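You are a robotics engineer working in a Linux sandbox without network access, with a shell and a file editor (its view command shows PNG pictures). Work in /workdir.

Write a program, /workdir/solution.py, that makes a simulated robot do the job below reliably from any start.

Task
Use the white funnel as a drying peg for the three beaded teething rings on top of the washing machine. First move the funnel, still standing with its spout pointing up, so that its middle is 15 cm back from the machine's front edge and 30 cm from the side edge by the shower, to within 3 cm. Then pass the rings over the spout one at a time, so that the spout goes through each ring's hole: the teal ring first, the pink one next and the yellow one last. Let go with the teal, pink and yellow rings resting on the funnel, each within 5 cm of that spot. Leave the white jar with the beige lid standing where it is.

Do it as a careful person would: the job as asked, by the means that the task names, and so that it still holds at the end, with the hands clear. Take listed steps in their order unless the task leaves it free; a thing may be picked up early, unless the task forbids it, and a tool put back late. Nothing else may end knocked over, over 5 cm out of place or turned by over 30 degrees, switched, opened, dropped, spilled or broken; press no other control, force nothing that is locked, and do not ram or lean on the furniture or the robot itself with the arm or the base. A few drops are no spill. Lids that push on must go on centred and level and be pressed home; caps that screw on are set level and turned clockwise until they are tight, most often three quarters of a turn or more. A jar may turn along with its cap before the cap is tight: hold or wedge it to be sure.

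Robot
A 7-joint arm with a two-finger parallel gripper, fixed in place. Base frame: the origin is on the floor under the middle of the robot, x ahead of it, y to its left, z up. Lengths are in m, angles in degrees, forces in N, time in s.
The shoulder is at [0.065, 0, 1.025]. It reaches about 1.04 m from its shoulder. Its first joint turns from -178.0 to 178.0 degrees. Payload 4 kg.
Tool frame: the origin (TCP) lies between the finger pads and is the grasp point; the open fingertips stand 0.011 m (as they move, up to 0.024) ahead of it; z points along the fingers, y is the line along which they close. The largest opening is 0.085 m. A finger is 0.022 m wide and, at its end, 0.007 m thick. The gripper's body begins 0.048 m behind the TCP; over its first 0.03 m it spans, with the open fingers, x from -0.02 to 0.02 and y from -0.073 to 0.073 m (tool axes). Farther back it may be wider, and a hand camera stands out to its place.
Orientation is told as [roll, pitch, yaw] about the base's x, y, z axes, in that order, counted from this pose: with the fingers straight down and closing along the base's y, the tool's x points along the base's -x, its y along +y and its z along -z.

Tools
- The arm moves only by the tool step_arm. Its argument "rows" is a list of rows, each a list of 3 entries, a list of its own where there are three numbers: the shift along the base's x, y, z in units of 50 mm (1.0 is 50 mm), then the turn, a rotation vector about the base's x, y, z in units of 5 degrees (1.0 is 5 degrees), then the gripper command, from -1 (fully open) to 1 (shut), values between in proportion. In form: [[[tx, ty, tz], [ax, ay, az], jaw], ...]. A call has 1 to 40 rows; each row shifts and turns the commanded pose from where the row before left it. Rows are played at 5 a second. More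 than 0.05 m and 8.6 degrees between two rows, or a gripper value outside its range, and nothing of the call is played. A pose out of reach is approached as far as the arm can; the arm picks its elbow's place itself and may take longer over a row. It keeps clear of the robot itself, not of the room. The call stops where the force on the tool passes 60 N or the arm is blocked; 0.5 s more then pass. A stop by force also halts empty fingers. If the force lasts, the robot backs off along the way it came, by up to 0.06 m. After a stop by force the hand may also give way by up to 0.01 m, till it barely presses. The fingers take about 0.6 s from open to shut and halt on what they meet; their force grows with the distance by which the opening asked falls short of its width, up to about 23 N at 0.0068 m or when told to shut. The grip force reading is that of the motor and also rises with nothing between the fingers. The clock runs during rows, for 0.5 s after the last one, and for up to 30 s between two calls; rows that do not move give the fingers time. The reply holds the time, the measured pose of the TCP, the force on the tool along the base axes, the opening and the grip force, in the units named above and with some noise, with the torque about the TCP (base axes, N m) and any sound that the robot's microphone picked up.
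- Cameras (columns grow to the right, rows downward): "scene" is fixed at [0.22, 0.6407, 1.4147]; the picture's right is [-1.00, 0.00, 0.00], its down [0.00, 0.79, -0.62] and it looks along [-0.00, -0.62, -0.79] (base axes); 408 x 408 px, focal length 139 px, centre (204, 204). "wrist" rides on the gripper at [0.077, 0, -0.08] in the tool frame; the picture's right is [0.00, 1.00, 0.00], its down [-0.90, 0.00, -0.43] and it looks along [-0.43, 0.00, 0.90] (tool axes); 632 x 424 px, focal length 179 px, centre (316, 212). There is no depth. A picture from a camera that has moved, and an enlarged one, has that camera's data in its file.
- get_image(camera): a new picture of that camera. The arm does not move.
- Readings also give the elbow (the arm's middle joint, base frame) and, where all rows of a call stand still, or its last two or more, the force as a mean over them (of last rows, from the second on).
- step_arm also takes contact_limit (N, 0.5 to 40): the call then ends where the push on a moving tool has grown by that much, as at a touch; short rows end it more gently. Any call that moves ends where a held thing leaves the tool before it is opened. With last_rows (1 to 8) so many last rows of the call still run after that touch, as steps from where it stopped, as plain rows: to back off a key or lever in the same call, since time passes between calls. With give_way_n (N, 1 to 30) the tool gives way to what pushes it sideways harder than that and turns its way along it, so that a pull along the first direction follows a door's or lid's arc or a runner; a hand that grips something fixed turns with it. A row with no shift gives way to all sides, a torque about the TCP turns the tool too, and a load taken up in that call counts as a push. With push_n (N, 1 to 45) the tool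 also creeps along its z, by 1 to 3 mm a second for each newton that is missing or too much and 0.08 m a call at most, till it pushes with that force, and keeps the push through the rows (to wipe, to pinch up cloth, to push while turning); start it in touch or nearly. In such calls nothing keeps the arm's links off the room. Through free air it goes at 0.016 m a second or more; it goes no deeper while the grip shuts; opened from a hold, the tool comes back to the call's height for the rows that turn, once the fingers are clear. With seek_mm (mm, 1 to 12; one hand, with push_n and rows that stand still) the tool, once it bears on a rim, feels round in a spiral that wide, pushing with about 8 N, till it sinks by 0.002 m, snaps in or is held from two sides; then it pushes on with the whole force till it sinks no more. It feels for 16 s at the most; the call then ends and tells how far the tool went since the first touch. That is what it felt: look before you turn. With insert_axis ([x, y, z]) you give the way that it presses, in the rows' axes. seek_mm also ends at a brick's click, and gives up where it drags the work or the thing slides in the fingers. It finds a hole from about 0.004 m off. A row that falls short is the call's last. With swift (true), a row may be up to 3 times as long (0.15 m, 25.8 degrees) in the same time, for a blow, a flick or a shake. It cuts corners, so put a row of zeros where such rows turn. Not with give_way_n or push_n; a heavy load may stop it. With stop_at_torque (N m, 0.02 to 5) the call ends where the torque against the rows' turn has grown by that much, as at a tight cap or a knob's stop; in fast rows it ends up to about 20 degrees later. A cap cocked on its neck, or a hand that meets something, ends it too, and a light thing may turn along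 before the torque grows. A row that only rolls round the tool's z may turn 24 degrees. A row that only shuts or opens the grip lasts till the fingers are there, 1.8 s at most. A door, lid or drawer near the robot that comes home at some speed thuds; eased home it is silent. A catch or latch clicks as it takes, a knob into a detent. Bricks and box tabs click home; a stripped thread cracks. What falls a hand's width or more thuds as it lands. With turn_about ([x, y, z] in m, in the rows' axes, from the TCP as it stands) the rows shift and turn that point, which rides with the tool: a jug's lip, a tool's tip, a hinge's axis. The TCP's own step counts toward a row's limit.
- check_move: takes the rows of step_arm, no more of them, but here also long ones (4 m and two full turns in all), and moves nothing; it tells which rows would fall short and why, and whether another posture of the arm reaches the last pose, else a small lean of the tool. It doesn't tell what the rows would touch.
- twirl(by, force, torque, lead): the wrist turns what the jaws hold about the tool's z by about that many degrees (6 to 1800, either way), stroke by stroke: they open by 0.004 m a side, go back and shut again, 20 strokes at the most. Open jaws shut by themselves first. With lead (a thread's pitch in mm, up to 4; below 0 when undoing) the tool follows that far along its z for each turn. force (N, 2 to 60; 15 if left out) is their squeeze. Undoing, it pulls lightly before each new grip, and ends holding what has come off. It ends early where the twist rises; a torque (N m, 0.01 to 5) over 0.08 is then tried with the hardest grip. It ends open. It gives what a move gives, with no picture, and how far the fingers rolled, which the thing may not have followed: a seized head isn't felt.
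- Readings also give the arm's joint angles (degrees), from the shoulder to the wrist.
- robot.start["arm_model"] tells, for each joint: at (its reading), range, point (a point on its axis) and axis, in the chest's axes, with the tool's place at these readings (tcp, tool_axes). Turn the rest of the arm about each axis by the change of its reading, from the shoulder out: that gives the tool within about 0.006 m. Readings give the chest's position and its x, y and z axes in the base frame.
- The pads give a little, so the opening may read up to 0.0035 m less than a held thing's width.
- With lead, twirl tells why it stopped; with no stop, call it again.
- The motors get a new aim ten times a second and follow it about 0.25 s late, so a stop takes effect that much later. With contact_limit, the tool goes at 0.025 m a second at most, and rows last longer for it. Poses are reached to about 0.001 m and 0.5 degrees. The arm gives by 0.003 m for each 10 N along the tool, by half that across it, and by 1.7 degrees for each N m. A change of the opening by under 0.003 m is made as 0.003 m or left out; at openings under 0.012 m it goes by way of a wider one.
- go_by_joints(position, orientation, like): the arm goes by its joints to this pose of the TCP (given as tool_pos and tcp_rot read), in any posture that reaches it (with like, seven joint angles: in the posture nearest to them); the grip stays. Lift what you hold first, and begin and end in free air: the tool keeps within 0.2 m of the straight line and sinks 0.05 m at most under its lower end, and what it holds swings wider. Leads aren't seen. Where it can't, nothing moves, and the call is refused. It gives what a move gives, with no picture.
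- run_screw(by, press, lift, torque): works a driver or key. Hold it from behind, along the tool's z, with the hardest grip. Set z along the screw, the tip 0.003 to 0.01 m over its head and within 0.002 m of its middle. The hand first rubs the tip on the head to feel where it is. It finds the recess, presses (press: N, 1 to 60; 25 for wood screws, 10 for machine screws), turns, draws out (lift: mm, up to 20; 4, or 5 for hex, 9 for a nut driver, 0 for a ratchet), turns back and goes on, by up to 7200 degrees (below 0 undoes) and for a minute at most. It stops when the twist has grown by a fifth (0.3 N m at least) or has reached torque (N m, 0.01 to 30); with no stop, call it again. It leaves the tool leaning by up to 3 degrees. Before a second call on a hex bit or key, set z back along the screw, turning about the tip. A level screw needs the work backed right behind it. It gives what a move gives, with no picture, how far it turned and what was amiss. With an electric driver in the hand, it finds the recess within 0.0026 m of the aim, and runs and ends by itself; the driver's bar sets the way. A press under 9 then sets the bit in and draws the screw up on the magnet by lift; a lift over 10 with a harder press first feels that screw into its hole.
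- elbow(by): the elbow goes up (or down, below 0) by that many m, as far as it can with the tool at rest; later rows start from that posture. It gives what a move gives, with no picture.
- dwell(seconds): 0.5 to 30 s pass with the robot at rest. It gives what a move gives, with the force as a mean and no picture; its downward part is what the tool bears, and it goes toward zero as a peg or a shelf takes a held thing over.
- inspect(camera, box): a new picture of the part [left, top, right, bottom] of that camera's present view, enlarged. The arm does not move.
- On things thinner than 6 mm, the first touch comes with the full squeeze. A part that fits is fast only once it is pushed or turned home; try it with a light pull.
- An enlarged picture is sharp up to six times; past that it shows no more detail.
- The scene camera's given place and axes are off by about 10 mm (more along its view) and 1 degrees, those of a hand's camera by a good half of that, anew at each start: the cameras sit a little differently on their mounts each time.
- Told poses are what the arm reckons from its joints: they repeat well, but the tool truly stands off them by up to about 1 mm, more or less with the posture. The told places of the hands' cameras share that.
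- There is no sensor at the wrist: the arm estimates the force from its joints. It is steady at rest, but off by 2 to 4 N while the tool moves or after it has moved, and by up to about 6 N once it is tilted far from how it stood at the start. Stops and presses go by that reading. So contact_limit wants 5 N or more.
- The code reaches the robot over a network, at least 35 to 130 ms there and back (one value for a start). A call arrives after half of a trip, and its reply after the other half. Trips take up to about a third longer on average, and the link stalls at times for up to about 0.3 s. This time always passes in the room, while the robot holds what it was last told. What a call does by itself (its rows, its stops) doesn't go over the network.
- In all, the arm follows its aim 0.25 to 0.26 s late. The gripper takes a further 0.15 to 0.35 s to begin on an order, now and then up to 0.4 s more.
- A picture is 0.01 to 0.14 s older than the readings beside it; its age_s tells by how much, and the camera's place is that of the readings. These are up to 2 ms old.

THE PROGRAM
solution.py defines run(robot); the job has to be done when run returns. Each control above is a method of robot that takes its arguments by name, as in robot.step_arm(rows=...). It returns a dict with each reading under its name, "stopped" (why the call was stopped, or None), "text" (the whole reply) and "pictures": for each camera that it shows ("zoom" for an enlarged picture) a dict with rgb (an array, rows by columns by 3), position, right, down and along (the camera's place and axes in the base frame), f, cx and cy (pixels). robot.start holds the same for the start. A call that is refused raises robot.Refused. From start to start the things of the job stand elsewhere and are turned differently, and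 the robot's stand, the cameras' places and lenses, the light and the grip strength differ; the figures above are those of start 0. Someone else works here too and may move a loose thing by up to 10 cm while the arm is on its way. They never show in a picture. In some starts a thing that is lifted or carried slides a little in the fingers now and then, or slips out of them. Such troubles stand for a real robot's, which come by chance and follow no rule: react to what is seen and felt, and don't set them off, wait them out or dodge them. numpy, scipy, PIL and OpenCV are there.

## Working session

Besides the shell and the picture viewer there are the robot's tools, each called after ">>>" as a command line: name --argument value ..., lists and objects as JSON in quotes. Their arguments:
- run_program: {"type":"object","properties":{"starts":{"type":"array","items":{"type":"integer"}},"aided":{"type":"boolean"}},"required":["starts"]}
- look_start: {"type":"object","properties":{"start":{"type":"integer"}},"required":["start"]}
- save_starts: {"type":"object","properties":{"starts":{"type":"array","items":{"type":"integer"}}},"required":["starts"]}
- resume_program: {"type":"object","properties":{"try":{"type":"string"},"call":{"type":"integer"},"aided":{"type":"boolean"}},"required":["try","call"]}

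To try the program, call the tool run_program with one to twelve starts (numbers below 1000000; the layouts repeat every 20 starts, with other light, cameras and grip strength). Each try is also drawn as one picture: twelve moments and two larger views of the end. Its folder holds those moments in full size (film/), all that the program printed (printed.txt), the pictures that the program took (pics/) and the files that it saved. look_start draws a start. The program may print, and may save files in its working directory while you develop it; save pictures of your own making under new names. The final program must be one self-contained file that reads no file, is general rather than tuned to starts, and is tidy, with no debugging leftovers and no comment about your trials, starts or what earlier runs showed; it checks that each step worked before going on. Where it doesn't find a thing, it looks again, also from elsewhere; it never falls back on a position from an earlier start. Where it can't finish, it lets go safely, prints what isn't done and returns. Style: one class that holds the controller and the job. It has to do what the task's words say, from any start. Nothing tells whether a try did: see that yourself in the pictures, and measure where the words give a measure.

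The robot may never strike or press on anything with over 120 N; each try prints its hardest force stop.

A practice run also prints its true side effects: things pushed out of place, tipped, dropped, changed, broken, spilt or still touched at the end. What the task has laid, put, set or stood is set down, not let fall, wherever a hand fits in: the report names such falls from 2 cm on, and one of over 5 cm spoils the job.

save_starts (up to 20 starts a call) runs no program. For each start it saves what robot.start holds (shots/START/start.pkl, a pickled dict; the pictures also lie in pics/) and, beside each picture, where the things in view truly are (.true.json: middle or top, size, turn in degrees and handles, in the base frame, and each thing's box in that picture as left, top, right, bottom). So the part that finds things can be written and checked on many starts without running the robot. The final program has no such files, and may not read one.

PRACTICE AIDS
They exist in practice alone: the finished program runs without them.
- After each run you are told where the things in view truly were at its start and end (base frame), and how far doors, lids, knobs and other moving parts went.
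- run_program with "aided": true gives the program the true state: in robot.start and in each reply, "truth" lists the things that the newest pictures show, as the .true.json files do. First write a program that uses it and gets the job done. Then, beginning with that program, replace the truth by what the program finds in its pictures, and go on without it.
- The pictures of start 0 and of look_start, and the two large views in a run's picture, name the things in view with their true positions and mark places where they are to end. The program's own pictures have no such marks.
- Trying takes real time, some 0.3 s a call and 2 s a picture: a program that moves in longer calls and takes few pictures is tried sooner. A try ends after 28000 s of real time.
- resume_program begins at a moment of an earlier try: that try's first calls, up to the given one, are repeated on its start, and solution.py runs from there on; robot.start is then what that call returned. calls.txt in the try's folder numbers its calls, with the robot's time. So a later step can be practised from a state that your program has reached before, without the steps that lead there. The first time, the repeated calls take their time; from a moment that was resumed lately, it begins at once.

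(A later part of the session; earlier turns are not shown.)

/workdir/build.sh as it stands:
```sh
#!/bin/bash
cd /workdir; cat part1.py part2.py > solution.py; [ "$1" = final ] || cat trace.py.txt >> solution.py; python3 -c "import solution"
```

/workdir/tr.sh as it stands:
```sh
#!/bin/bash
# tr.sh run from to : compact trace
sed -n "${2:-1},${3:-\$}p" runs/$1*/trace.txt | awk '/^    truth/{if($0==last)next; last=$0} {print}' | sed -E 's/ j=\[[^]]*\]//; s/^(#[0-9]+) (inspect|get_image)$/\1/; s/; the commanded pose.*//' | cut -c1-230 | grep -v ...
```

```bash
cd /workdir && n=$(grep -n '^#108 ' runs/018_start55/trace.txt | cut -d: -f1); ./tr.sh 018_start55 $n; n=$(grep -n '^#51 ' runs/018_start55/trace.txt | cut -d: -f1); ./tr.sh 018_start55 $n $((n+26)); n=$(grep -n '^#85 ' runs/018_start55/trace.txt | cut -d: -f1); ./tr.sh 018_start55 $n $((n+22))
```

```text
#108 t=230.2 n=3 [0.2944, 0.2665, 0.8725] [0.0, 19.9, -131.2] F[-1.0, -0.4, 5.3] w=0.0619 g=4.3  
#109 t=232.0 n=2 [0.2949, 0.2667, 0.8747] [-0.1, 19.9, -130.6] F[-1.1, -1.4, 3.8] w=0.0514 g=20.7  
#110 t=233.1 n=3 [0.2949, 0.2667, 0.8748] [-0.1, 19.9, -130.6] F[-0.8, -0.8, 3.9] w=0.0511 g=19.9  
#111 t=234.7 n=5 [0.2955, 0.2663, 0.9052] [0.0, 20.3, -130.6] F[-2.4, -1.1, -0.6] w=0.0511 g=19.4  
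pick_ring(yellow) -> True
    truth funn[0.396, 0.318, 0.912]/0 teet[0.395, 0.318, 0.918]/176 teet[0.395, 0.318, 0.935]/4 teet[0.299, 0.27, 0.889]/0
fit_ring(yellow, [0.2975, 0.2686, 0.8925], [0.7593, -0.6508, -0.0], 0.7742) -> {centre=[0.299, 0.2701, 0.8894] normal=[0.0036, 0.0052, 1.0] n=(223, 226) s=0.71}
best_heading() -> -36.11
#113 t=239.3 n=19 [0.3034, 0.3868, 0.9051] [0.3, 19.9, 143.7] F[-1.1, 0.1, -0.9] w=0.0511 g=19.4  
carry_ring([0.3036, 0.3861, 0.975], -36.11) -> True
#114 t=240.8 n=5 [0.3033, 0.3871, 1.0165] [0.1, 19.9, 143.7] F[-0.1, 0.9, -0.6] w=0.0511 g=18.8  
#115 t=242.4 n=5 [0.3591, 0.3438, 1.015] [-0.3, 20.1, 143.6] F[-1.2, 3.5, -0.5] w=0.0511 g=18.8  
    truth funn[0.396, 0.318, 0.912]/0 teet[0.395, 0.318, 0.918]/176 teet[0.395, 0.318, 0.935]/4 teet[0.363, 0.341, 0.999]/0
spot_spout([0.3961, 0.3186, 0.975], 0.012) -> [0.3959, 0.3176, 0.975]
spot_ring(pink) -> ([0.3959, 0.3176, 0.935], 0.6968)
see_top_ring() -> True
fit_ring(yellow, [0.3615, 0.342, 1.0023], [-0.592, -0.806, -0.0049], 0.7742) -> {centre=[0.3637, 0.3405, 1.0019] normal=[-0.0411, 0.0249, 0.9988] n=(273, 273) s=0.6931}
#119 t=244.3 n=4 [0.3917, 0.3212, 1.0158] [0.1, 19.9, 143.7] F[-0.1, 1.8, -1.4] w=0.0511 g=19.1  
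    truth funn[0.396, 0.318, 0.912]/0 teet[0.395, 0.318, 0.918]/176 teet[0.395, 0.318, 0.935]/4 teet[0.396, 0.318, 0.999]/0
fit_ring(yellow, [0.3941, 0.3194, 1.0031], [-0.5925, -0.8056, 0.0016], 0.7742) -> {centre=[0.396, 0.3176, 1.0023] normal=[-0.0302, 0.0352, 0.9989] n=(264, 268) s=0.6899}
#121 t=247.1 n=7c [0.3919, 0.3214, 0.9755] [0.2, 19.9, 143.7] F[-1.1, 1.3, -0.1] w=0.0511 g=19.4  
    truth funn[0.396, 0.318, 0.912]/0 teet[0.395, 0.318, 0.918]/176 teet[0.395, 0.318, 0.935]/4 teet[0.396, 0.319, 0.959]/0
fit_ring(yellow, [0.3943, 0.3196, 0.9628], [-0.593, -0.8052, 0.0033], 0.7742) -> {centre=[0.3963, 0.3182, 0.9622] normal=[-0.0392, 0.0507, 0.9979] n=(177, 179) s=0.69}
#123 t=248.3 n=2c [0.3916, 0.3205, 0.9738] [-0.4, 20.1, 144.1] F[-1.0, 0.9, -1.2] w=0.0511 g=18.9  
thread_ring() -> True
#124 t=250.0 n=3 [0.3917, 0.3203, 0.9738] [-0.4, 20.1, 144.1] F[-1.1, 0.7, -0.9] w=0.0851 g=0.0  
#125 t=251.2 n=3 [0.3917, 0.3204, 0.9738] [-0.4, 20.1, 144.1] F[-1.3, 1.0, -0.8] w=0.0851 g=0.0  
#126 t=252.6 n=4 [0.392, 0.3206, 1.037] [0.1, 20.3, 144.2] F[-0.9, 0.6, -1.7] w=0.0851 g=0.0  
#127 t=253.7 n=3 [0.3587, 0.3439, 1.0469] [0.0, 19.9, 144.1] F[-0.6, 0.3, 0.8] w=0.0851 g=0.1  
    truth funn[0.396, 0.318, 0.912]/0 teet[0.395, 0.318, 0.918]/176 teet[0.395, 0.318, 0.935]/4 teet[0.395, 0.318, 0.952]/4
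spot_spout([0.3959, 0.3176, 0.975], 0.04) -> [0.3961, 0.3177, 0.975]
fit_ring(yellow, [0.3961, 0.3177, 0.952]) -> {centre=[0.3953, 0.3175, 0.9546] normal=[-0.0892, -0.01, 0.996] n=(306, 306) s=1}
ring_is_seated(yellow) -> True
#129 t=258.1 n=18 [0.2852, 0.2185, 1.1803] [0.2, 20.0, -134.5] F[-1.5, -0.2, -0.8] w=0.0851 g=0.1  
spot_funnel() -> ([0.3961, 0.3186, 0.975], 0.612)
note_things() -> {'jar'}
survey() -> None
    truth funn[0.396, 0.318, 0.912]/0 teet[0.36, 0.344, 0.999]/179 teet[0.254, 0.545, 0.858]/0 teet[0.297, 0.269, 0.858]/0
spot_spout([0.3961, 0.3186, 0.975], 0.012) -> [0.3959, 0.3171, 0.975]
fit_ring(teal, [0.3615, 0.3429, 1.003], [-0.592, -0.8059, 0.0], 0.6833) -> {centre=[0.3606, 0.3437, 1.0029] normal=[-0.0104, 0.0625, 0.998] n=(225, 225) s=0.6923}
#53 t=157.4 n=4 [0.3951, 0.3175, 1.016] [0.2, 20.1, 143.8] F[-1.1, 0.7, -0.7] w=0.0451 g=19.6  
    truth funn[0.396, 0.318, 0.912]/0 teet[0.395, 0.317, 0.999]/180 teet[0.254, 0.545, 0.858]/0 teet[0.297, 0.269, 0.858]/0
fit_ring(teal, [0.3975, 0.3157, 1.0033], [-0.5916, -0.8062, 0.0033], 0.6833) -> {centre=[0.3959, 0.3163, 1.0024] normal=[-0.0079, 0.0524, 0.9986] n=(230, 230) s=0.6962}
#55 t=160.2 n=7c [0.3949, 0.3185, 0.9765] [-0.5, 19.9, 143.5] F[-0.5, 1.5, 0.5] w=0.0451 g=19.5  
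    truth funn[0.396, 0.318, 0.912]/0 teet[0.395, 0.318, 0.96]/179 teet[0.254, 0.545, 0.858]/0 teet[0.297, 0.269, 0.858]/0
fit_ring(teal, [0.3973, 0.3167, 0.9638], [-0.5924, -0.8056, -0.0082], 0.6833) -> {centre=[0.3962, 0.3175, 0.9644] normal=[-0.0218, 0.0556, 0.9982] n=(196, 198) s=0.6905}
#57 t=163.4 n=7c [0.3944, 0.3174, 0.9376] [0.3, 20.1, 143.6] F[0.0, 0.2, -0.7] w=0.064 g=24.1  
thread_ring() -> True
#58 t=164.8 n=3 [0.3945, 0.3186, 0.9387] [0.2, 20.1, 143.7] F[-0.9, 0.6, -0.2] w=0.0847 g=0.1  
#59 t=165.9 n=3 [0.3945, 0.3186, 0.9387] [0.2, 20.1, 143.7] F[-0.8, 0.3, -0.3] w=0.0847 g=0.0  
#60 t=167.5 n=5 [0.3943, 0.3184, 1.0371] [0.2, 20.1, 143.7] F[0.4, 0.4, -0.5] w=0.0847 g=0.1  
#61 t=168.7 n=3 [0.3592, 0.3435, 1.047] [0.1, 20.1, 143.7] F[0.6, 1.5, -0.2] w=0.0847 g=0.0  
    truth funn[0.396, 0.318, 0.912]/0 teet[0.395, 0.318, 0.918]/176 teet[0.254, 0.545, 0.858]/0 teet[0.297, 0.269, 0.858]/0
spot_spout([0.3959, 0.3171, 0.975], 0.04) -> [0.3958, 0.3174, 0.975]
fit_ring(teal, [0.3958, 0.3174, 0.918]) -> {centre=[0.3947, 0.3179, 0.9212] normal=[-0.0884, 0.0445, 0.9951] n=(390, 390) s=1}
ring_is_seated(teal) -> True
#63 t=173.5 n=18 [0.2859, 0.2185, 1.1795] [0.0, 20.1, -134.8] F[-0.8, 0.9, 0.8] w=0.0847 g=0.0  
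    truth funn[0.396, 0.318, 0.912]/0 teet[0.395, 0.318, 0.918]/176 teet[0.364, 0.341, 0.998]/0 teet[0.297, 0.269, 0.858]/0
fit_ring(pink, [0.3618, 0.3425, 1.0023], [-0.5882, -0.8087, -0.0033], 0.6788) -> {centre=[0.3643, 0.3403, 1.001] normal=[-0.0472, -0.0043, 0.9989] n=(262, 263) s=0.6925}
#86 t=201.8 n=4 [0.3911, 0.3225, 1.0147] [0.2, 20.1, 144.0] F[-0.7, 2.3, -0.7] w=0.0448 g=20.0  
    truth funn[0.396, 0.318, 0.912]/0 teet[0.395, 0.318, 0.918]/176 teet[0.396, 0.319, 0.998]/0 teet[0.297, 0.269, 0.858]/0
fit_ring(pink, [0.3935, 0.3207, 1.002], [-0.5888, -0.8083, 0.0033], 0.6788) -> {centre=[0.3958, 0.3189, 0.9991] normal=[-0.0388, -0.0225, 0.999] n=(249, 256) s=0.6996}
#88 t=204.4 n=7c [0.3912, 0.3205, 0.9791] [0.2, 20.1, 144.0] F[-0.2, 1.3, 0.6] w=0.0448 g=21.0  
    truth funn[0.396, 0.318, 0.912]/0 teet[0.395, 0.318, 0.918]/176 teet[0.396, 0.317, 0.962]/0 teet[0.297, 0.269, 0.858]/0
fit_ring(pink, [0.3936, 0.3187, 0.9664], [-0.5888, -0.8083, 0.0033], 0.6788) -> {centre=[0.3965, 0.3168, 0.9648] normal=[-0.0373, 0.0109, 0.9992] n=(228, 231) s=0.6889}
#90 t=206.4 n=5c [0.3906, 0.3214, 0.9571] [0.0, 19.7, 144.0] F[-0.4, 1.5, 1.0] w=0.0448 g=20.3  
thread_ring() -> True
#91 t=208.2 n=3 [0.3906, 0.3214, 0.9572] [0.0, 19.7, 143.9] F[-0.4, 1.4, 1.4] w=0.0847 g=0.0  
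#92 t=209.4 n=3 [0.3906, 0.3214, 0.9572] [0.0, 19.7, 143.9] F[-0.4, 1.4, 1.2] w=0.0847 g=0.2  
#93 t=210.7 n=4 [0.3906, 0.3217, 1.0373] [0.0, 19.7, 143.9] F[0.6, 0.1, -0.4] w=0.0847 g=0.1  
#94 t=211.9 n=3 [0.3587, 0.3441, 1.0466] [-0.4, 20.3, 144.0] F[-1.7, 0.4, 0.3] w=0.0847 g=0.0  
    truth funn[0.396, 0.318, 0.912]/0 teet[0.395, 0.318, 0.918]/176 teet[0.395, 0.318, 0.935]/4 teet[0.297, 0.269, 0.858]/0
spot_spout([0.3958, 0.3177, 0.975], 0.04) -> [0.3958, 0.3172, 0.975]
fit_ring(pink, [0.3958, 0.3172, 0.935]) -> {centre=[0.3947, 0.3178, 0.9382] normal=[-0.0802, -0.0188, 0.9966] n=(328, 328) s=1}
ring_is_seated(pink) -> True
#96 t=216.7 n=18 [0.2855, 0.218, 1.1801] [0.2, 20.1, -134.6] F[0.0, 0.3, 1.6] w=0.0847 g=0.1  
```

View /workdir/runs/018_start55/film.png

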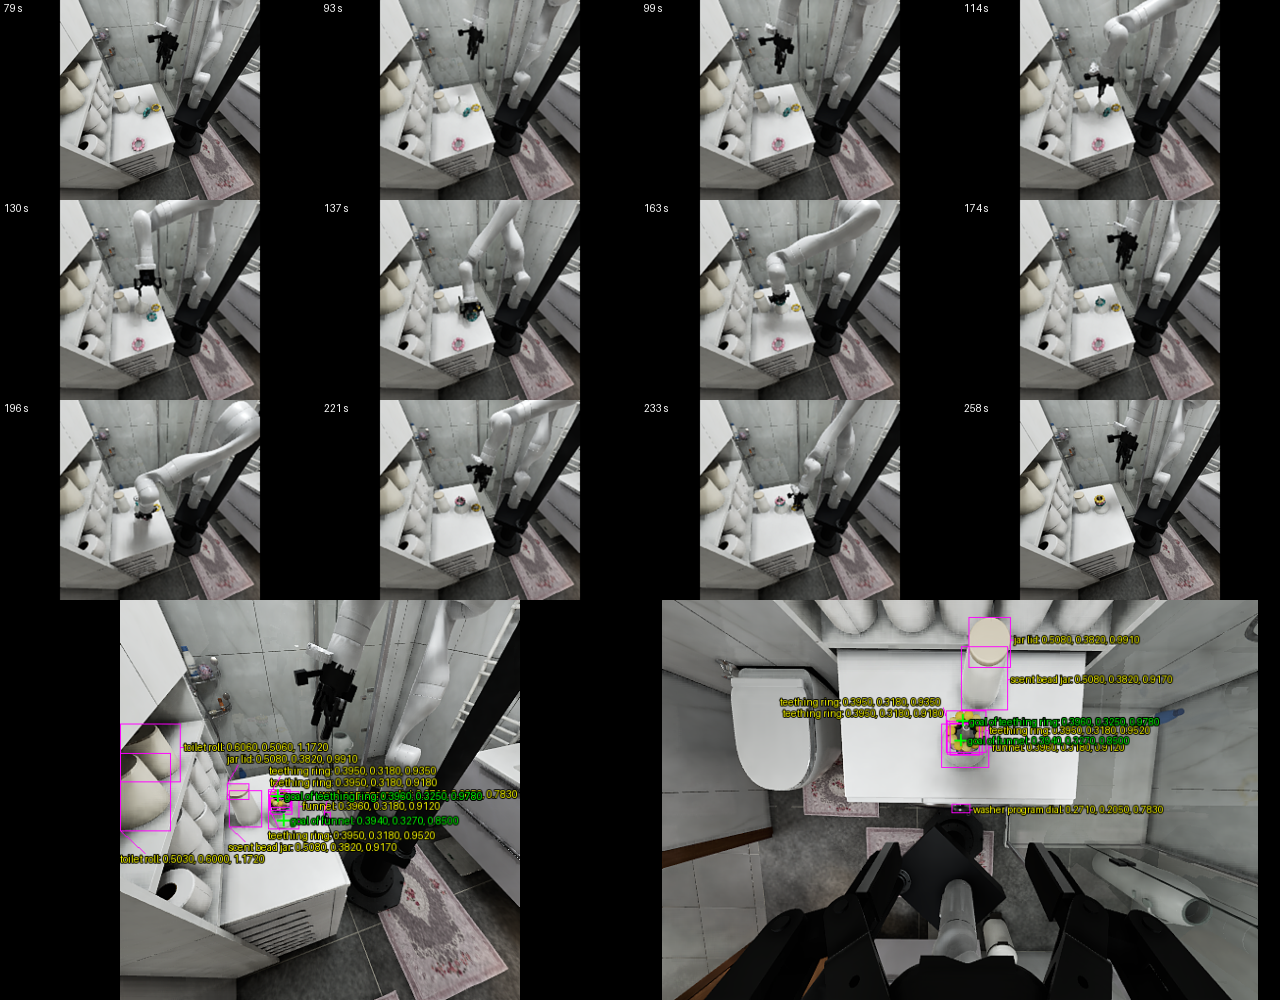

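```bash
cd /workdir && grep -rl "let fall\|dropped" runs --include=*.txt | head; cat > solution.py <<'E'
def run(robot):
    robot.dwell(seconds=1)
E
```

```text
(no output)
```

>>> resume_program --try "013_start55" --call 58 --aided true

```text
start 55: the program ran to its end; ended at 81 s after 1 calls; force stops 0; side effects: teether tipped; teether was dropped, not set down; teething ring was let fall 11 cm into its place; picture: runs/019_start55/film.png
truly, at the start (base frame, m): funnel middle [0.505, 0.204, 0.912], turned 44.0 degrees; washer top top [0.394, 0.327, 0.85], turned -45.0 degrees; teething ring middle [0.181, 0.433, 0.858], turned -106.0 degrees; teething ring middle [0.254, 0.545, 0.858], turned -175.0 degrees; teething ring middle [0.297, 0.269, 0.858], turned 147.0 degrees; scent bead jar middle [0.508, 0.382, 0.917], turned 41.0 degrees; jar lid middle [0.508, 0.382, 0.991], turned 41.0 degrees; washer program dial middle [0.271, 0.205, 0.783], turned to 0.0 degrees (shut 0.0, open 310.0); toilet roll middle [0.674, 0.431, 1.027], turned 147.0 degrees; toilet roll middle [0.758, 0.348, 1.027], turned -119.0 degrees; toilet roll middle [0.606, 0.506, 1.172], turned -25.0 degrees; toilet roll middle [0.596, 0.517, 1.027], turned 53.0 degrees; toilet roll middle [0.672, 0.432, 0.929], turned 100.0 degrees; toilet roll middle [0.591, 0.515, 0.929], turned 6.0 degrees
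truly, at the end (base frame, m): funnel middle [0.396, 0.318, 0.912], turned 43.0 degrees; washer top top [0.394, 0.327, 0.85], turned -45.0 degrees; teething ring middle [0.323, 0.35, 0.882], turned 83.0 degrees; teething ring middle [0.254, 0.545, 0.858], turned -175.0 degrees; teething ring middle [0.297, 0.269, 0.858], turned 147.0 degrees; scent bead jar middle [0.508, 0.382, 0.917], turned 41.0 degrees; jar lid middle [0.508, 0.382, 0.991], turned 41.0 degrees; washer program dial middle [0.271, 0.205, 0.783], turned to 0.0 degrees (shut 0.0, open 310.0); toilet roll middle [0.606, 0.506, 1.172], turned -25.0 degrees; toilet roll middle [0.503, 0.6, 1.172], turned -72.0 degrees
truly, parts that move: washer program dial turns from 0 (shut) to 310 (open) degrees: 0 at the start, 0 to 0 on the way, 0 at the end
```

```bash
cd /workdir && ./build.sh
```

```text
(no output)
```

>>> run_program --starts '[100,101,102,103,104,105,106,107,108,109,110,111]'

```text
start 100: the program ran to its end; ended at 177 s after 122 calls; force stops 0; side effects: none; picture: runs/020_start100/film.png
truly, at the start (base frame, m): funnel middle [0.614, 0.384, 0.912], turned -44.0 degrees; washer top top [0.5, 0.363, 0.85], turned -45.0 degrees; teething ring middle [0.317, 0.477, 0.858], turned 135.0 degrees; teething ring middle [0.416, 0.607, 0.858], turned -176.0 degrees; teething ring middle [0.382, 0.327, 0.858], turned -45.0 degrees; scent bead jar middle [0.69, 0.246, 0.917], turned -112.0 degrees
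truly, at the end (base frame, m): funnel middle [0.495, 0.359, 0.912], turned -44.0 degrees; teething ring middle [0.495, 0.36, 0.918], turned 4.0 degrees; teething ring middle [0.495, 0.36, 0.935], turned 25.0 degrees; teething ring middle [0.494, 0.359, 0.952], turned -149.0 degrees; scent bead jar middle [0.69, 0.246, 0.917], turned -112.0 degrees; jar lid middle [0.69, 0.246, 0.991], turned -112.0 degrees; washer program dial middle [0.377, 0.24, 0.783], turned to 0.0 degrees (shut 0.0, open 310.0); toilet roll middle [0.712, 0.542, 1.172], turned -25.0 degrees; toilet roll middle [0.609, 0.636, 1.172], turned -72.0 degrees
truly, parts that move: washer program dial turns from 0 (shut) to 310 (open) degrees: 0 at the start, 0 to 0 on the way, 0 at the end; washer door turns from 0 (shut) to 125 (open) degrees: 0 at the start, 0 to 0 on the way, 0 at the end; detergent drawer slides from 0 (shut) to 170 (open) mm: 0 at the start, 0 to 0 on the way, 0 at the end
Done: the funnel is 1 mm from its spot and bears the rings in the order teal, pink, yellow.

start 101: the program ran to its end; ended at 175 s after 134 calls; force stops 0; side effects: none; picture: runs/020_start101/film.png
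truly, at the start (base frame, m): funnel middle [0.559, 0.198, 0.912], turned 141.0 degrees; washer top top [0.535, 0.327, 0.85], turned -45.0 degrees; teething ring middle [0.309, 0.388, 0.858], turned -50.0 degrees; teething ring middle [0.406, 0.559, 0.858], turned -53.0 degrees; teething ring middle [0.434, 0.385, 0.858], turned 55.0 degrees; scent bead jar middle [0.669, 0.11, 0.917], turned -36.0 degrees; jar lid middle [0.669, 0.11, 0.991], turned -36.0 degrees; washer program dial middle [0.412, 0.205, 0.783], turned to 0.0 degrees (shut 0.0, open 310.0); washer temperature button middle [0.519, 0.12, 0.758], slid to -0.0 (shut 0.0, open 0.003); washer start button middle [0.599, 0.04, 0.758], slid to -0.0 (shut 0.0, open 0.003)
truly, at the end (base frame, m): funnel middle [0.531, 0.325, 0.912], turned 141.0 degrees; teething ring middle [0.531, 0.325, 0.918], turned -174.0 degrees; teething ring middle [0.531, 0.325, 0.935], turned -173.0 degrees; teething ring middle [0.531, 0.324, 0.952], turned 7.0 degrees; scent bead jar middle [0.669, 0.11, 0.917], turned -36.0 degrees; jar lid middle [0.669, 0.11, 0.991], turned -36.0 degrees; washer program dial middle [0.412, 0.205, 0.783], turned to 0.0 degrees (shut 0.0, open 310.0); toilet roll middle [0.748, 0.506, 1.172], turned -25.0 degrees; toilet roll middle [0.644, 0.6, 1.172], turned -72.0 degrees
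truly, parts that move: washer program dial turns from 0 (shut) to 310 (open) degrees: 0 at the start, 0 to 0 on the way, 0 at the end; washer temperature button slides from 0 (shut) to 3 (open) mm: -0 at the start, -0 to -0 on the way, -0 at the end; washer start button slides from 0 (shut) to 3 (open) mm: -0 at the start, -0 to -0 on the way, -0 at the end; detergent drawer slides from 0 (shut) to 170 (open) mm: 0 at the start, 0 to 0 on the way, 0 at the end; washer door turns from 0 (shut) to 125 (open) degrees: 0 at the start, 0 to 0 on the way, 0 at the end
Done: the funnel is 1 mm from its spot and bears the rings in the order teal, pink, yellow.

start 102: the program ran to its end; ended at 183 s after 136 calls; force stops 0; side effects: none; picture: runs/020_start102/film.png
truly, at the start (base frame, m): funnel middle [0.621, 0.137, 0.912], turned -142.0 degrees; washer top top [0.465, 0.327, 0.85], turned -45.0 degrees; teething ring middle [0.242, 0.423, 0.858], turned 59.0 degrees; teething ring middle [0.332, 0.543, 0.858], turned -113.0 degrees; teething ring middle [0.334, 0.371, 0.858], turned 70.0 degrees; scent bead jar middle [0.709, 0.229, 0.917], turned -50.0 degrees
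truly, at the end (base frame, m): funnel middle [0.461, 0.323, 0.912], turned -140.0 degrees; teething ring middle [0.461, 0.324, 0.919], turned -114.0 degrees; teething ring middle [0.462, 0.323, 0.936], turned 122.0 degrees; teething ring middle [0.462, 0.323, 0.953], turned -56.0 degrees; scent bead jar middle [0.709, 0.229, 0.917], turned -50.0 degrees; washer program dial middle [0.342, 0.205, 0.783], turned to 0.0 degrees (shut 0.0, open 310.0); jar lid middle [0.709, 0.229, 0.991], turned -50.0 degrees; toilet roll middle [0.677, 0.506, 1.172], turned -25.0 degrees; toilet roll middle [0.573, 0.6, 1.172], turned -72.0 degrees
truly, parts that move: washer program dial turns from 0 (shut) to 310 (open) degrees: 0 at the start, 0 to 0 on the way, 0 at the end; washer door turns from 0 (shut) to 125 (open) degrees: 0 at the start, 0 to 0 on the way, 0 at the end; detergent drawer slides from 0 (shut) to 170 (open) mm: 0 at the start, 0 to 0 on the way, 0 at the end
Done: the funnel is 1 mm from its spot and bears the rings in the order teal, pink, yellow.

start 103: the program ran to its end; ended at 173 s after 128 calls; force stops 0; side effects: none; picture: runs/020_start103/film.png
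truly, at the start (base frame, m): funnel middle [0.508, 0.291, 0.912], turned -126.0 degrees; washer top top [0.5, 0.363, 0.85], turned -45.0 degrees; teething ring middle [0.292, 0.496, 0.858], turned -176.0 degrees; teething ring middle [0.472, 0.559, 0.858], turned -29.0 degrees; teething ring middle [0.39, 0.433, 0.858], turned -25.0 degrees; scent bead jar middle [0.684, 0.325, 0.917], turned 9.0 degrees; washer program dial middle [0.377, 0.24, 0.783], turned to 0.0 degrees (shut 0.0, open 310.0); jar lid middle [0.684, 0.325, 0.991], turned 9.0 degrees
truly, at the end (base frame, m): funnel middle [0.498, 0.362, 0.912], turned -126.0 degrees; teething ring middle [0.496, 0.363, 0.918], turned 63.0 degrees; teething ring middle [0.497, 0.362, 0.936], turned -176.0 degrees; teething ring middle [0.498, 0.362, 0.953], turned -114.0 degrees; scent bead jar middle [0.684, 0.325, 0.917], turned 9.0 degrees; jar lid middle [0.684, 0.325, 0.991], turned 9.0 degrees; washer program dial middle [0.377, 0.24, 0.783], turned to 0.0 degrees (shut 0.0, open 310.0); toilet roll middle [0.713, 0.541, 1.172], turned -25.0 degrees; toilet roll middle [0.609, 0.636, 1.172], turned -72.0 degrees
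truly, parts that move: washer program dial turns from 0 (shut) to 310 (open) degrees: 0 at the start, 0 to 0 on the way, 0 at the end; detergent drawer slides from 0 (shut) to 170 (open) mm: 0 at the start, 0 to 0 on the way, 0 at the end; washer door turns from 0 (shut) to 125 (open) degrees: 0 at the start, 0 to 0 on the way, 0 at the end
Done: the funnel is 1 mm from its spot and bears the rings in the order teal, pink, yellow.

start 104: the program ran to its end; ended at 262 s after 184 calls; force stops 0; side effects: none; picture: runs/020_start104/film.png
truly, at the start (base frame, m): funnel middle [0.424, 0.246, 0.912], turned 140.0 degrees; washer top top [0.429, 0.363, 0.85], turned -45.0 degrees; teething ring middle [0.236, 0.532, 0.858], turned 35.0 degrees; teething ring middle [0.426, 0.56, 0.858], turned -95.0 degrees; teething ring middle [0.304, 0.389, 0.858], turned -135.0 degrees; scent bead jar middle [0.616, 0.318, 0.917], turned -12.0 degrees; jar lid middle [0.616, 0.318, 0.991], turned -12.0 degrees; washer program dial middle [0.306, 0.24, 0.783], turned to 0.0 degrees (shut 0.0, open 310.0)
truly, at the end (base frame, m): funnel middle [0.428, 0.359, 0.912], turned 143.0 degrees; washer top top [0.429, 0.363, 0.85], turned -45.0 degrees; teething ring middle [0.426, 0.361, 0.919], turned -129.0 degrees; teething ring middle [0.427, 0.361, 0.936], turned 97.0 degrees; teething ring middle [0.427, 0.359, 0.953], turned 125.0 degrees; scent bead jar middle [0.616, 0.318, 0.917], turned -12.0 degrees; jar lid middle [0.616, 0.318, 0.991], turned -12.0 degrees; washer program dial middle [0.306, 0.24, 0.783], turned to 0.0 degrees (shut 0.0, open 310.0); toilet roll middle [0.642, 0.542, 1.172], turned -25.0 degrees; toilet roll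 middle [0.538, 0.636, 1.172], turned -72.0 degrees
truly, parts that move: washer program dial turns from 0 (shut) to 310 (open) degrees: 0 at the start, 0 to 0 on the way, 0 at the end; detergent drawer slides from 0 (shut) to 170 (open) mm: 0 at the start, 0 to 0 on the way, 0 at the end; washer door turns from 0 (shut) to 125 (open) degrees: 0 at the start, 0 to 0 on the way, 0 at the end
Done: the funnel is 1 mm from its spot and bears the rings in the order teal, pink, yellow.

start 105: the program ran to its end; ended at 185 s after 138 calls; force stops 0; side effects: none; picture: runs/020_start105/film.png
truly, at the start (base frame, m): funnel middle [0.577, 0.129, 0.912], turned 139.0 degrees; washer top top [0.465, 0.327, 0.85], turned -45.0 degrees; teething ring middle [0.228, 0.459, 0.858], turned -63.0 degrees; teething ring middle [0.315, 0.528, 0.858], turned 29.0 degrees; teething ring middle [0.296, 0.356, 0.858], turned 177.0 degrees; scent bead jar middle [0.631, 0.289, 0.917], turned 37.0 degrees; detergent drawer middle [0.267, 0.429, 0.764], slid to 0.0 (shut 0.0, open 0.17); washer program dial middle [0.342, 0.205, 0.783], turned to 0.0 degrees (shut 0.0, open 310.0)
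truly, at the end (base frame, m): funnel middle [0.463, 0.325, 0.912], turned 137.0 degrees; teething ring middle [0.462, 0.325, 0.918], turned -179.0 degrees; teething ring middle [0.463, 0.324, 0.935], turned -95.0 degrees; teething ring middle [0.462, 0.325, 0.952], turned 124.0 degrees; scent bead jar middle [0.631, 0.289, 0.917], turned 37.0 degrees; jar lid middle [0.631, 0.289, 0.991], turned 37.0 degrees; washer program dial middle [0.342, 0.205, 0.783], turned to 0.0 degrees (shut 0.0, open 310.0); toilet roll middle [0.677, 0.506, 1.172], turned -25.0 degrees; toilet roll middle [0.573, 0.6, 1.172], turned -72.0 degrees
truly, parts that move: detergent drawer slides from 0 (shut) to 170 (open) mm: 0 at the start, 0 to 0 on the way, 0 at the end; washer program dial turns from 0 (shut) to 310 (open) degrees: 0 at the start, 0 to 0 on the way, 0 at the end; washer door turns from 0 (shut) to 125 (open) degrees: 0 at the start, 0 to 0 on the way, 0 at the end
Done: the funnel is 1 mm from its spot and bears the rings in the order teal, pink, yellow.

start 106: the program ran to its end; ended at 193 s after 132 calls; force stops 0; side effects: none; picture: runs/020_start106/film.png
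truly, at the start (base frame, m): funnel middle [0.416, 0.179, 0.912], turned 141.0 degrees; washer top top [0.394, 0.327, 0.85], turned -45.0 degrees; teething ring middle [0.206, 0.467, 0.858], turned -47.0 degrees; teething ring middle [0.35, 0.559, 0.858], turned -2.0 degrees; teething ring middle [0.264, 0.372, 0.858], turned -93.0 degrees; scent bead jar middle [0.6, 0.264, 0.917], turned 102.0 degrees; jar lid middle [0.6, 0.264, 0.991], turned 102.0 degrees; toilet roll middle [0.606, 0.506, 1.172], turned -25.0 degrees; washer program dial middle [0.271, 0.205, 0.783], turned to 0.0 degrees (shut 0.0, open 310.0); toilet roll middle [0.503, 0.6, 1.172], turned -72.0 degrees
truly, at the end (base frame, m): funnel middle [0.39, 0.325, 0.912], turned 141.0 degrees; teething ring middle [0.389, 0.326, 0.918], turned -175.0 degrees; teething ring middle [0.391, 0.326, 0.935], turned -164.0 degrees; teething ring middle [0.389, 0.326, 0.952], turned 161.0 degrees; scent bead jar middle [0.6, 0.264, 0.917], turned 102.0 degrees; jar lid middle [0.6, 0.264, 0.991], turned 102.0 degrees; washer program dial middle [0.271, 0.205, 0.783], turned to 0.0 degrees (shut 0.0, open 310.0); toilet roll middle [0.606, 0.506, 1.172], turned -25.0 degrees; toilet roll middle [0.503, 0.6, 1.172], turned -72.0 degrees
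truly, parts that move: washer program dial turns from 0 (shut) to 310 (open) degrees: 0 at the start, 0 to 0 on the way, 0 at the end; washer door turns from 0 (shut) to 125 (open) degrees: 0 at the start, 0 to 0 on the way, 0 at the end
Done: the funnel is 1 mm from its spot and bears the rings in the order teal, pink, yellow.

start 107: the program ran to its end; ended at 175 s after 126 calls; force stops 0; side effects: none; picture: runs/020_start107/film.png
truly, at the start (base frame, m): funnel middle [0.651, 0.183, 0.912], turned -141.0 degrees; washer top top [0.5, 0.363, 0.85], turned -45.0 degrees; teething ring middle [0.271, 0.493, 0.858], turned 129.0 degrees; teething ring middle [0.406, 0.498, 0.858], turned -78.0 degrees; teething ring middle [0.338, 0.373, 0.858], turned 157.0 degrees; scent bead jar middle [0.714, 0.324, 0.917], turned -38.0 degrees
truly, at the end (base frame, m): funnel middle [0.5, 0.36, 0.912], turned -140.0 degrees; teething ring middle [0.499, 0.361, 0.919], turned 2.0 degrees; teething ring middle [0.498, 0.359, 0.936], turned -177.0 degrees; teething ring middle [0.499, 0.36, 0.953], turned 63.0 degrees; scent bead jar middle [0.714, 0.324, 0.917], turned -38.0 degrees; jar lid middle [0.714, 0.324, 0.991], turned -38.0 degrees; washer program dial middle [0.377, 0.24, 0.783], turned to 0.0 degrees (shut 0.0, open 310.0); toilet roll middle [0.712, 0.542, 1.172], turned -25.0 degrees; toilet roll middle [0.609, 0.636, 1.172], turned -72.0 degrees
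truly, parts that move: washer program dial turns from 0 (shut) to 310 (open) degrees: 0 at the start, 0 to 0 on the way, 0 at the end; detergent drawer slides from 0 (shut) to 170 (open) mm: 0 at the start, 0 to 0 on the way, 0 at the end; washer door turns from 0 (shut) to 125 (open) degrees: 0 at the start, 0 to 0 on the way, 0 at the end
Done: the funnel is 1 mm from its spot and bears the rings in the order teal, pink, yellow.

start 108: the program ran to its end; ended at 200 s after 151 calls; force stops 0; side effects: none; picture: runs/020_start108/film.png
truly, at the start (base frame, m): funnel middle [0.571, 0.143, 0.912], turned -132.0 degrees; washer top top [0.465, 0.327, 0.85], turned -45.0 degrees; teething ring middle [0.279, 0.422, 0.858], turned -40.0 degrees; teething ring middle [0.331, 0.556, 0.858], turned 9.0 degrees; teething ring middle [0.339, 0.354, 0.858], turned -135.0 degrees; scent bead jar middle [0.641, 0.301, 0.917], turned 175.0 degrees
truly, at the end (base frame, m): funnel middle [0.461, 0.324, 0.912], turned -130.0 degrees; teething ring middle [0.46, 0.325, 0.919], turned 169.0 degrees; teething ring middle [0.46, 0.324, 0.936], turned -113.0 degrees; teething ring middle [0.46, 0.324, 0.953], turned 128.0 degrees; scent bead jar middle [0.641, 0.301, 0.917], turned 175.0 degrees; jar lid middle [0.641, 0.301, 0.991], turned 175.0 degrees; washer program dial middle [0.342, 0.205, 0.783], turned to 0.0 degrees (shut 0.0, open 310.0); toilet roll middle [0.677, 0.506, 1.172], turned -25.0 degrees; toilet roll middle [0.573, 0.6, 1.172], turned -72.0 degrees
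truly, parts that move: washer program dial turns from 0 (shut) to 310 (open) degrees: 0 at the start, 0 to 0 on the way, 0 at the end; detergent drawer slides from 0 (shut) to 170 (open) mm: 0 at the start, 0 to 0 on the way, 0 at the end; washer door turns from 0 (shut) to 125 (open) degrees: 0 at the start, 0 to 0 on the way, 0 at the end
Done: the funnel is 0 mm from its spot and bears the rings in the order teal, pink, yellow.

start 109: the program ran to its end; ended at 195 s after 137 calls; force stops 0; side effects: none; picture: runs/020_start109/film.png
truly, at the start (base frame, m): funnel middle [0.489, 0.183, 0.912], turned 138.0 degrees; washer top top [0.429, 0.292, 0.85], turned -45.0 degrees; teething ring middle [0.246, 0.438, 0.858], turned -156.0 degrees; teething ring middle [0.391, 0.476, 0.858], turned -9.0 degrees; teething ring middle [0.345, 0.383, 0.858], turned 131.0 degrees; scent bead jar middle [0.629, 0.132, 0.917], turned 138.0 degrees; jar lid middle [0.629, 0.132, 0.991], turned 138.0 degrees; washer program dial middle [0.306, 0.169, 0.783], turned to 0.0 degrees (shut 0.0, open 310.0); toilet roll middle [0.642, 0.471, 1.172], turned -25.0 degrees
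truly, at the end (base frame, m): funnel middle [0.427, 0.288, 0.912], turned 136.0 degrees; teething ring middle [0.426, 0.289, 0.918], turned 63.0 degrees; teething ring middle [0.426, 0.289, 0.935], turned -161.0 degrees; teething ring middle [0.426, 0.289, 0.952], turned 69.0 degrees; scent bead jar middle [0.629, 0.132, 0.917], turned 138.0 degrees; jar lid middle [0.629, 0.132, 0.991], turned 138.0 degrees; washer program dial middle [0.306, 0.169, 0.783], turned to 0.0 degrees (shut 0.0, open 310.0); toilet roll middle [0.642, 0.471, 1.172], turned -25.0 degrees; toilet roll middle [0.538, 0.565, 1.172], turned -72.0 degrees
truly, parts that move: washer program dial turns from 0 (shut) to 310 (open) degrees: 0 at the start, 0 to 0 on the way, 0 at the end; detergent drawer slides from 0 (shut) to 170 (open) mm: 0 at the start, 0 to 0 on the way, 0 at the end
Done: the funnel is 0 mm from its spot and bears the rings in the order teal, pink, yellow.

start 110: the program ran to its end; ended at 179 s after 135 calls; force stops 0; side effects: none; picture: runs/020_start110/film.png
truly, at the start (base frame, m): funnel middle [0.619, 0.221, 0.912], turned 103.0 degrees; washer top top [0.5, 0.363, 0.85], turned -45.0 degrees; teething ring middle [0.259, 0.494, 0.858], turned 39.0 degrees; teething ring middle [0.353, 0.555, 0.858], turned -5.0 degrees; teething ring middle [0.382, 0.433, 0.858], turned -124.0 degrees; scent bead jar middle [0.696, 0.347, 0.917], turned 47.0 degrees; jar lid middle [0.696, 0.347, 0.991], turned 47.0 degrees; washer program dial middle [0.377, 0.24, 0.783], turned to 0.0 degrees (shut 0.0, open 310.0); detergent drawer middle [0.302, 0.464, 0.764], slid to 0.0 (shut 0.0, open 0.17); toilet roll middle [0.702, 0.552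, 1.027], turned 53.0 degrees; toilet roll middle [0.712, 0.542, 1.172], turned -25.0 degrees; toilet roll middle [0.78, 0.466, 1.027], turned 147.0 degrees; toilet roll middle [0.615, 0.629, 1.027], turned -41.0 degrees; toilet roll middle [0.609, 0.636, 1.172], turned -72.0 degrees; toilet roll middle [0.697, 0.55, 0.929], turned 6.0 degrees
truly, at the end (base frame, m): funnel middle [0.496, 0.36, 0.912], turned 104.0 degrees; teething ring middle [0.496, 0.363, 0.919], turned -82.0 degrees; teething ring middle [0.496, 0.361, 0.936], turned -117.0 degrees; teething ring middle [0.495, 0.362, 0.953], turned 124.0 degrees; scent bead jar middle [0.696, 0.347, 0.917], turned 47.0 degrees; jar lid middle [0.696, 0.347, 0.991], turned 47.0 degrees; washer program dial middle [0.377, 0.24, 0.783], turned to 0.0 degrees (shut 0.0, open 310.0); toilet roll middle [0.712, 0.542, 1.172], turned -25.0 degrees; toilet roll middle [0.609, 0.636, 1.172], turned -72.0 degrees
truly, parts that move: washer program dial turns from 0 (shut) to 310 (open) degrees: 0 at the start, 0 to 0 on the way, 0 at the end; detergent drawer slides from 0 (shut) to 170 (open) mm: 0 at the start, 0 to 0 on the way, 0 at the end; washer door turns from 0 (shut) to 125 (open) degrees: 0 at the start, 0 to 0 on the way, 0 at the end
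Done: the funnel is 0 mm from its spot and bears the rings in the order teal, pink, yellow.

start 111: the program ran to its end; ended at 219 s after 157 calls; force stops 0; side effects: none; picture: runs/020_start111/film.png
truly, at the start (base frame, m): funnel middle [0.438, 0.262, 0.912], turned -42.0 degrees; washer top top [0.465, 0.327, 0.85], turned -45.0 degrees; teething ring middle [0.266, 0.484, 0.858], turned 89.0 degrees; teething ring middle [0.363, 0.562, 0.858], turned 31.0 degrees; teething ring middle [0.345, 0.39, 0.858], turned 29.0 degrees; scent bead jar middle [0.56, 0.134, 0.917], turned -63.0 degrees; detergent drawer middle [0.267, 0.429, 0.764], slid to 0.0 (shut 0.0, open 0.17)
truly, at the end (base frame, m): funnel middle [0.462, 0.324, 0.912], turned -42.0 degrees; washer top top [0.465, 0.327, 0.85], turned -45.0 degrees; teething ring middle [0.462, 0.324, 0.918], turned -57.0 degrees; teething ring middle [0.462, 0.324, 0.935], turned -80.0 degrees; teething ring middle [0.461, 0.325, 0.952], turned -71.0 degrees; scent bead jar middle [0.56, 0.134, 0.917], turned -63.0 degrees; jar lid middle [0.56, 0.134, 0.991], turned -63.0 degrees; washer program dial middle [0.342, 0.205, 0.783], turned to 0.0 degrees (shut 0.0, open 310.0); toilet roll middle [0.677, 0.506, 1.172], turned -25.0 degrees; toilet roll middle [0.573, 0.6, 1.172], turned -72.0 degrees
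truly, parts that move: detergent drawer slides from 0 (shut) to 170 (open) mm: 0 at the start, 0 to 0 on the way, 0 at the end; washer program dial turns from 0 (shut) to 310 (open) degrees: 0 at the start, 0 to 0 on the way, 0 at the end; washer door turns from 0 (shut) to 125 (open) degrees: 0 at the start, 0 to 0 on the way, 0 at the end
Done: the funnel is 0 mm from its spot and bears the rings in the order teal, pink, yellow.
```

```bash
cd /workdir && python3 sm.py 020
```

```text
020_start100 cal1) F t+ ok p+ ok y+ ok | Done: the funnel is 1 mm from its spot and bears the rings in the order teal, pink, yellow.
020_start101 cal0.98 F t-#34 t+ ok p+ ok y+ ok | Done: the funnel is 1 mm from its spot and bears the rings in the order teal, pink, yellow.
020_start102 cal1) F F t+ ok p+ ok y+ ok | Done: the funnel is 1 mm from its spot and bears the rings in the order teal, pink, yellow.
020_start103 cal0.91 F t+ ok [#72  in row 2: the held thing left the tool; the ] p+ ok y+ ok | Done: the funnel is 1 mm from its spot and bears the rings in the order teal, pink, yellow.
020_start104 cal0.99 [#25  in row 2: the force on the tool changed by a] [#26  in row 3: the force on the tool changed by a] F t+ [#46  in row 13: the held thing left the tool; the] T-#47 NO t+ ok p+ [#101  in row 9: the held thing left the tool; the ] T-#103 NO p-#117 p+ ok y+ ok | Done: the funnel is 1 mm from its spot and bears the rings in the order teal, pink, yellow.
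020_start105 cal1) [#23  in row 3: the force on the tool changed by a] [#24  in row 3: the force on the tool changed by a] F [#40  in row 2: the held thing left the tool; the ] t+ ok p+ ok y-#103 y+ ok | Done: the funnel is 1 mm from its spot and bears the rings in the order teal, pink, yellow.
020_start106 cal1) F F t+ ok p+ ok y+ ok | Done: the funnel is 1 mm from its spot and bears the rings in the order teal, pink, yellow.
020_start107 cal0.97 [#24  in row 3: the force on the tool changed by a] F t+ ok p+ ok y+ ok | Done: the funnel is 1 mm from its spot and bears the rings in the order teal, pink, yellow.
020_start108 cal0.98 F F F F t+ ok p+ ok y+ ok | Done: the funnel is 0 mm from its spot and bears the rings in the order teal, pink, yellow.
020_start109 cal0.99 F F t+ [#62  in row 7: the force on the tool changed by a] ok p+ ok y+ ok | Done: the funnel is 0 mm from its spot and bears the rings in the order teal, pink, yellow.
020_start110 cal0.99 F F t+ ok p+ ok y+ ok | Done: the funnel is 0 mm from its spot and bears the rings in the order teal, pink, yellow.
020_start111 cal0.99 F t+ ok p-#65 p+ ok y+ [#117  in row 15: the held thing left the tool; the] T-#118 NO y+ ok | Done: the funnel is 0 mm from its spot and bears the rings in the order teal, pink, yellow.
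```

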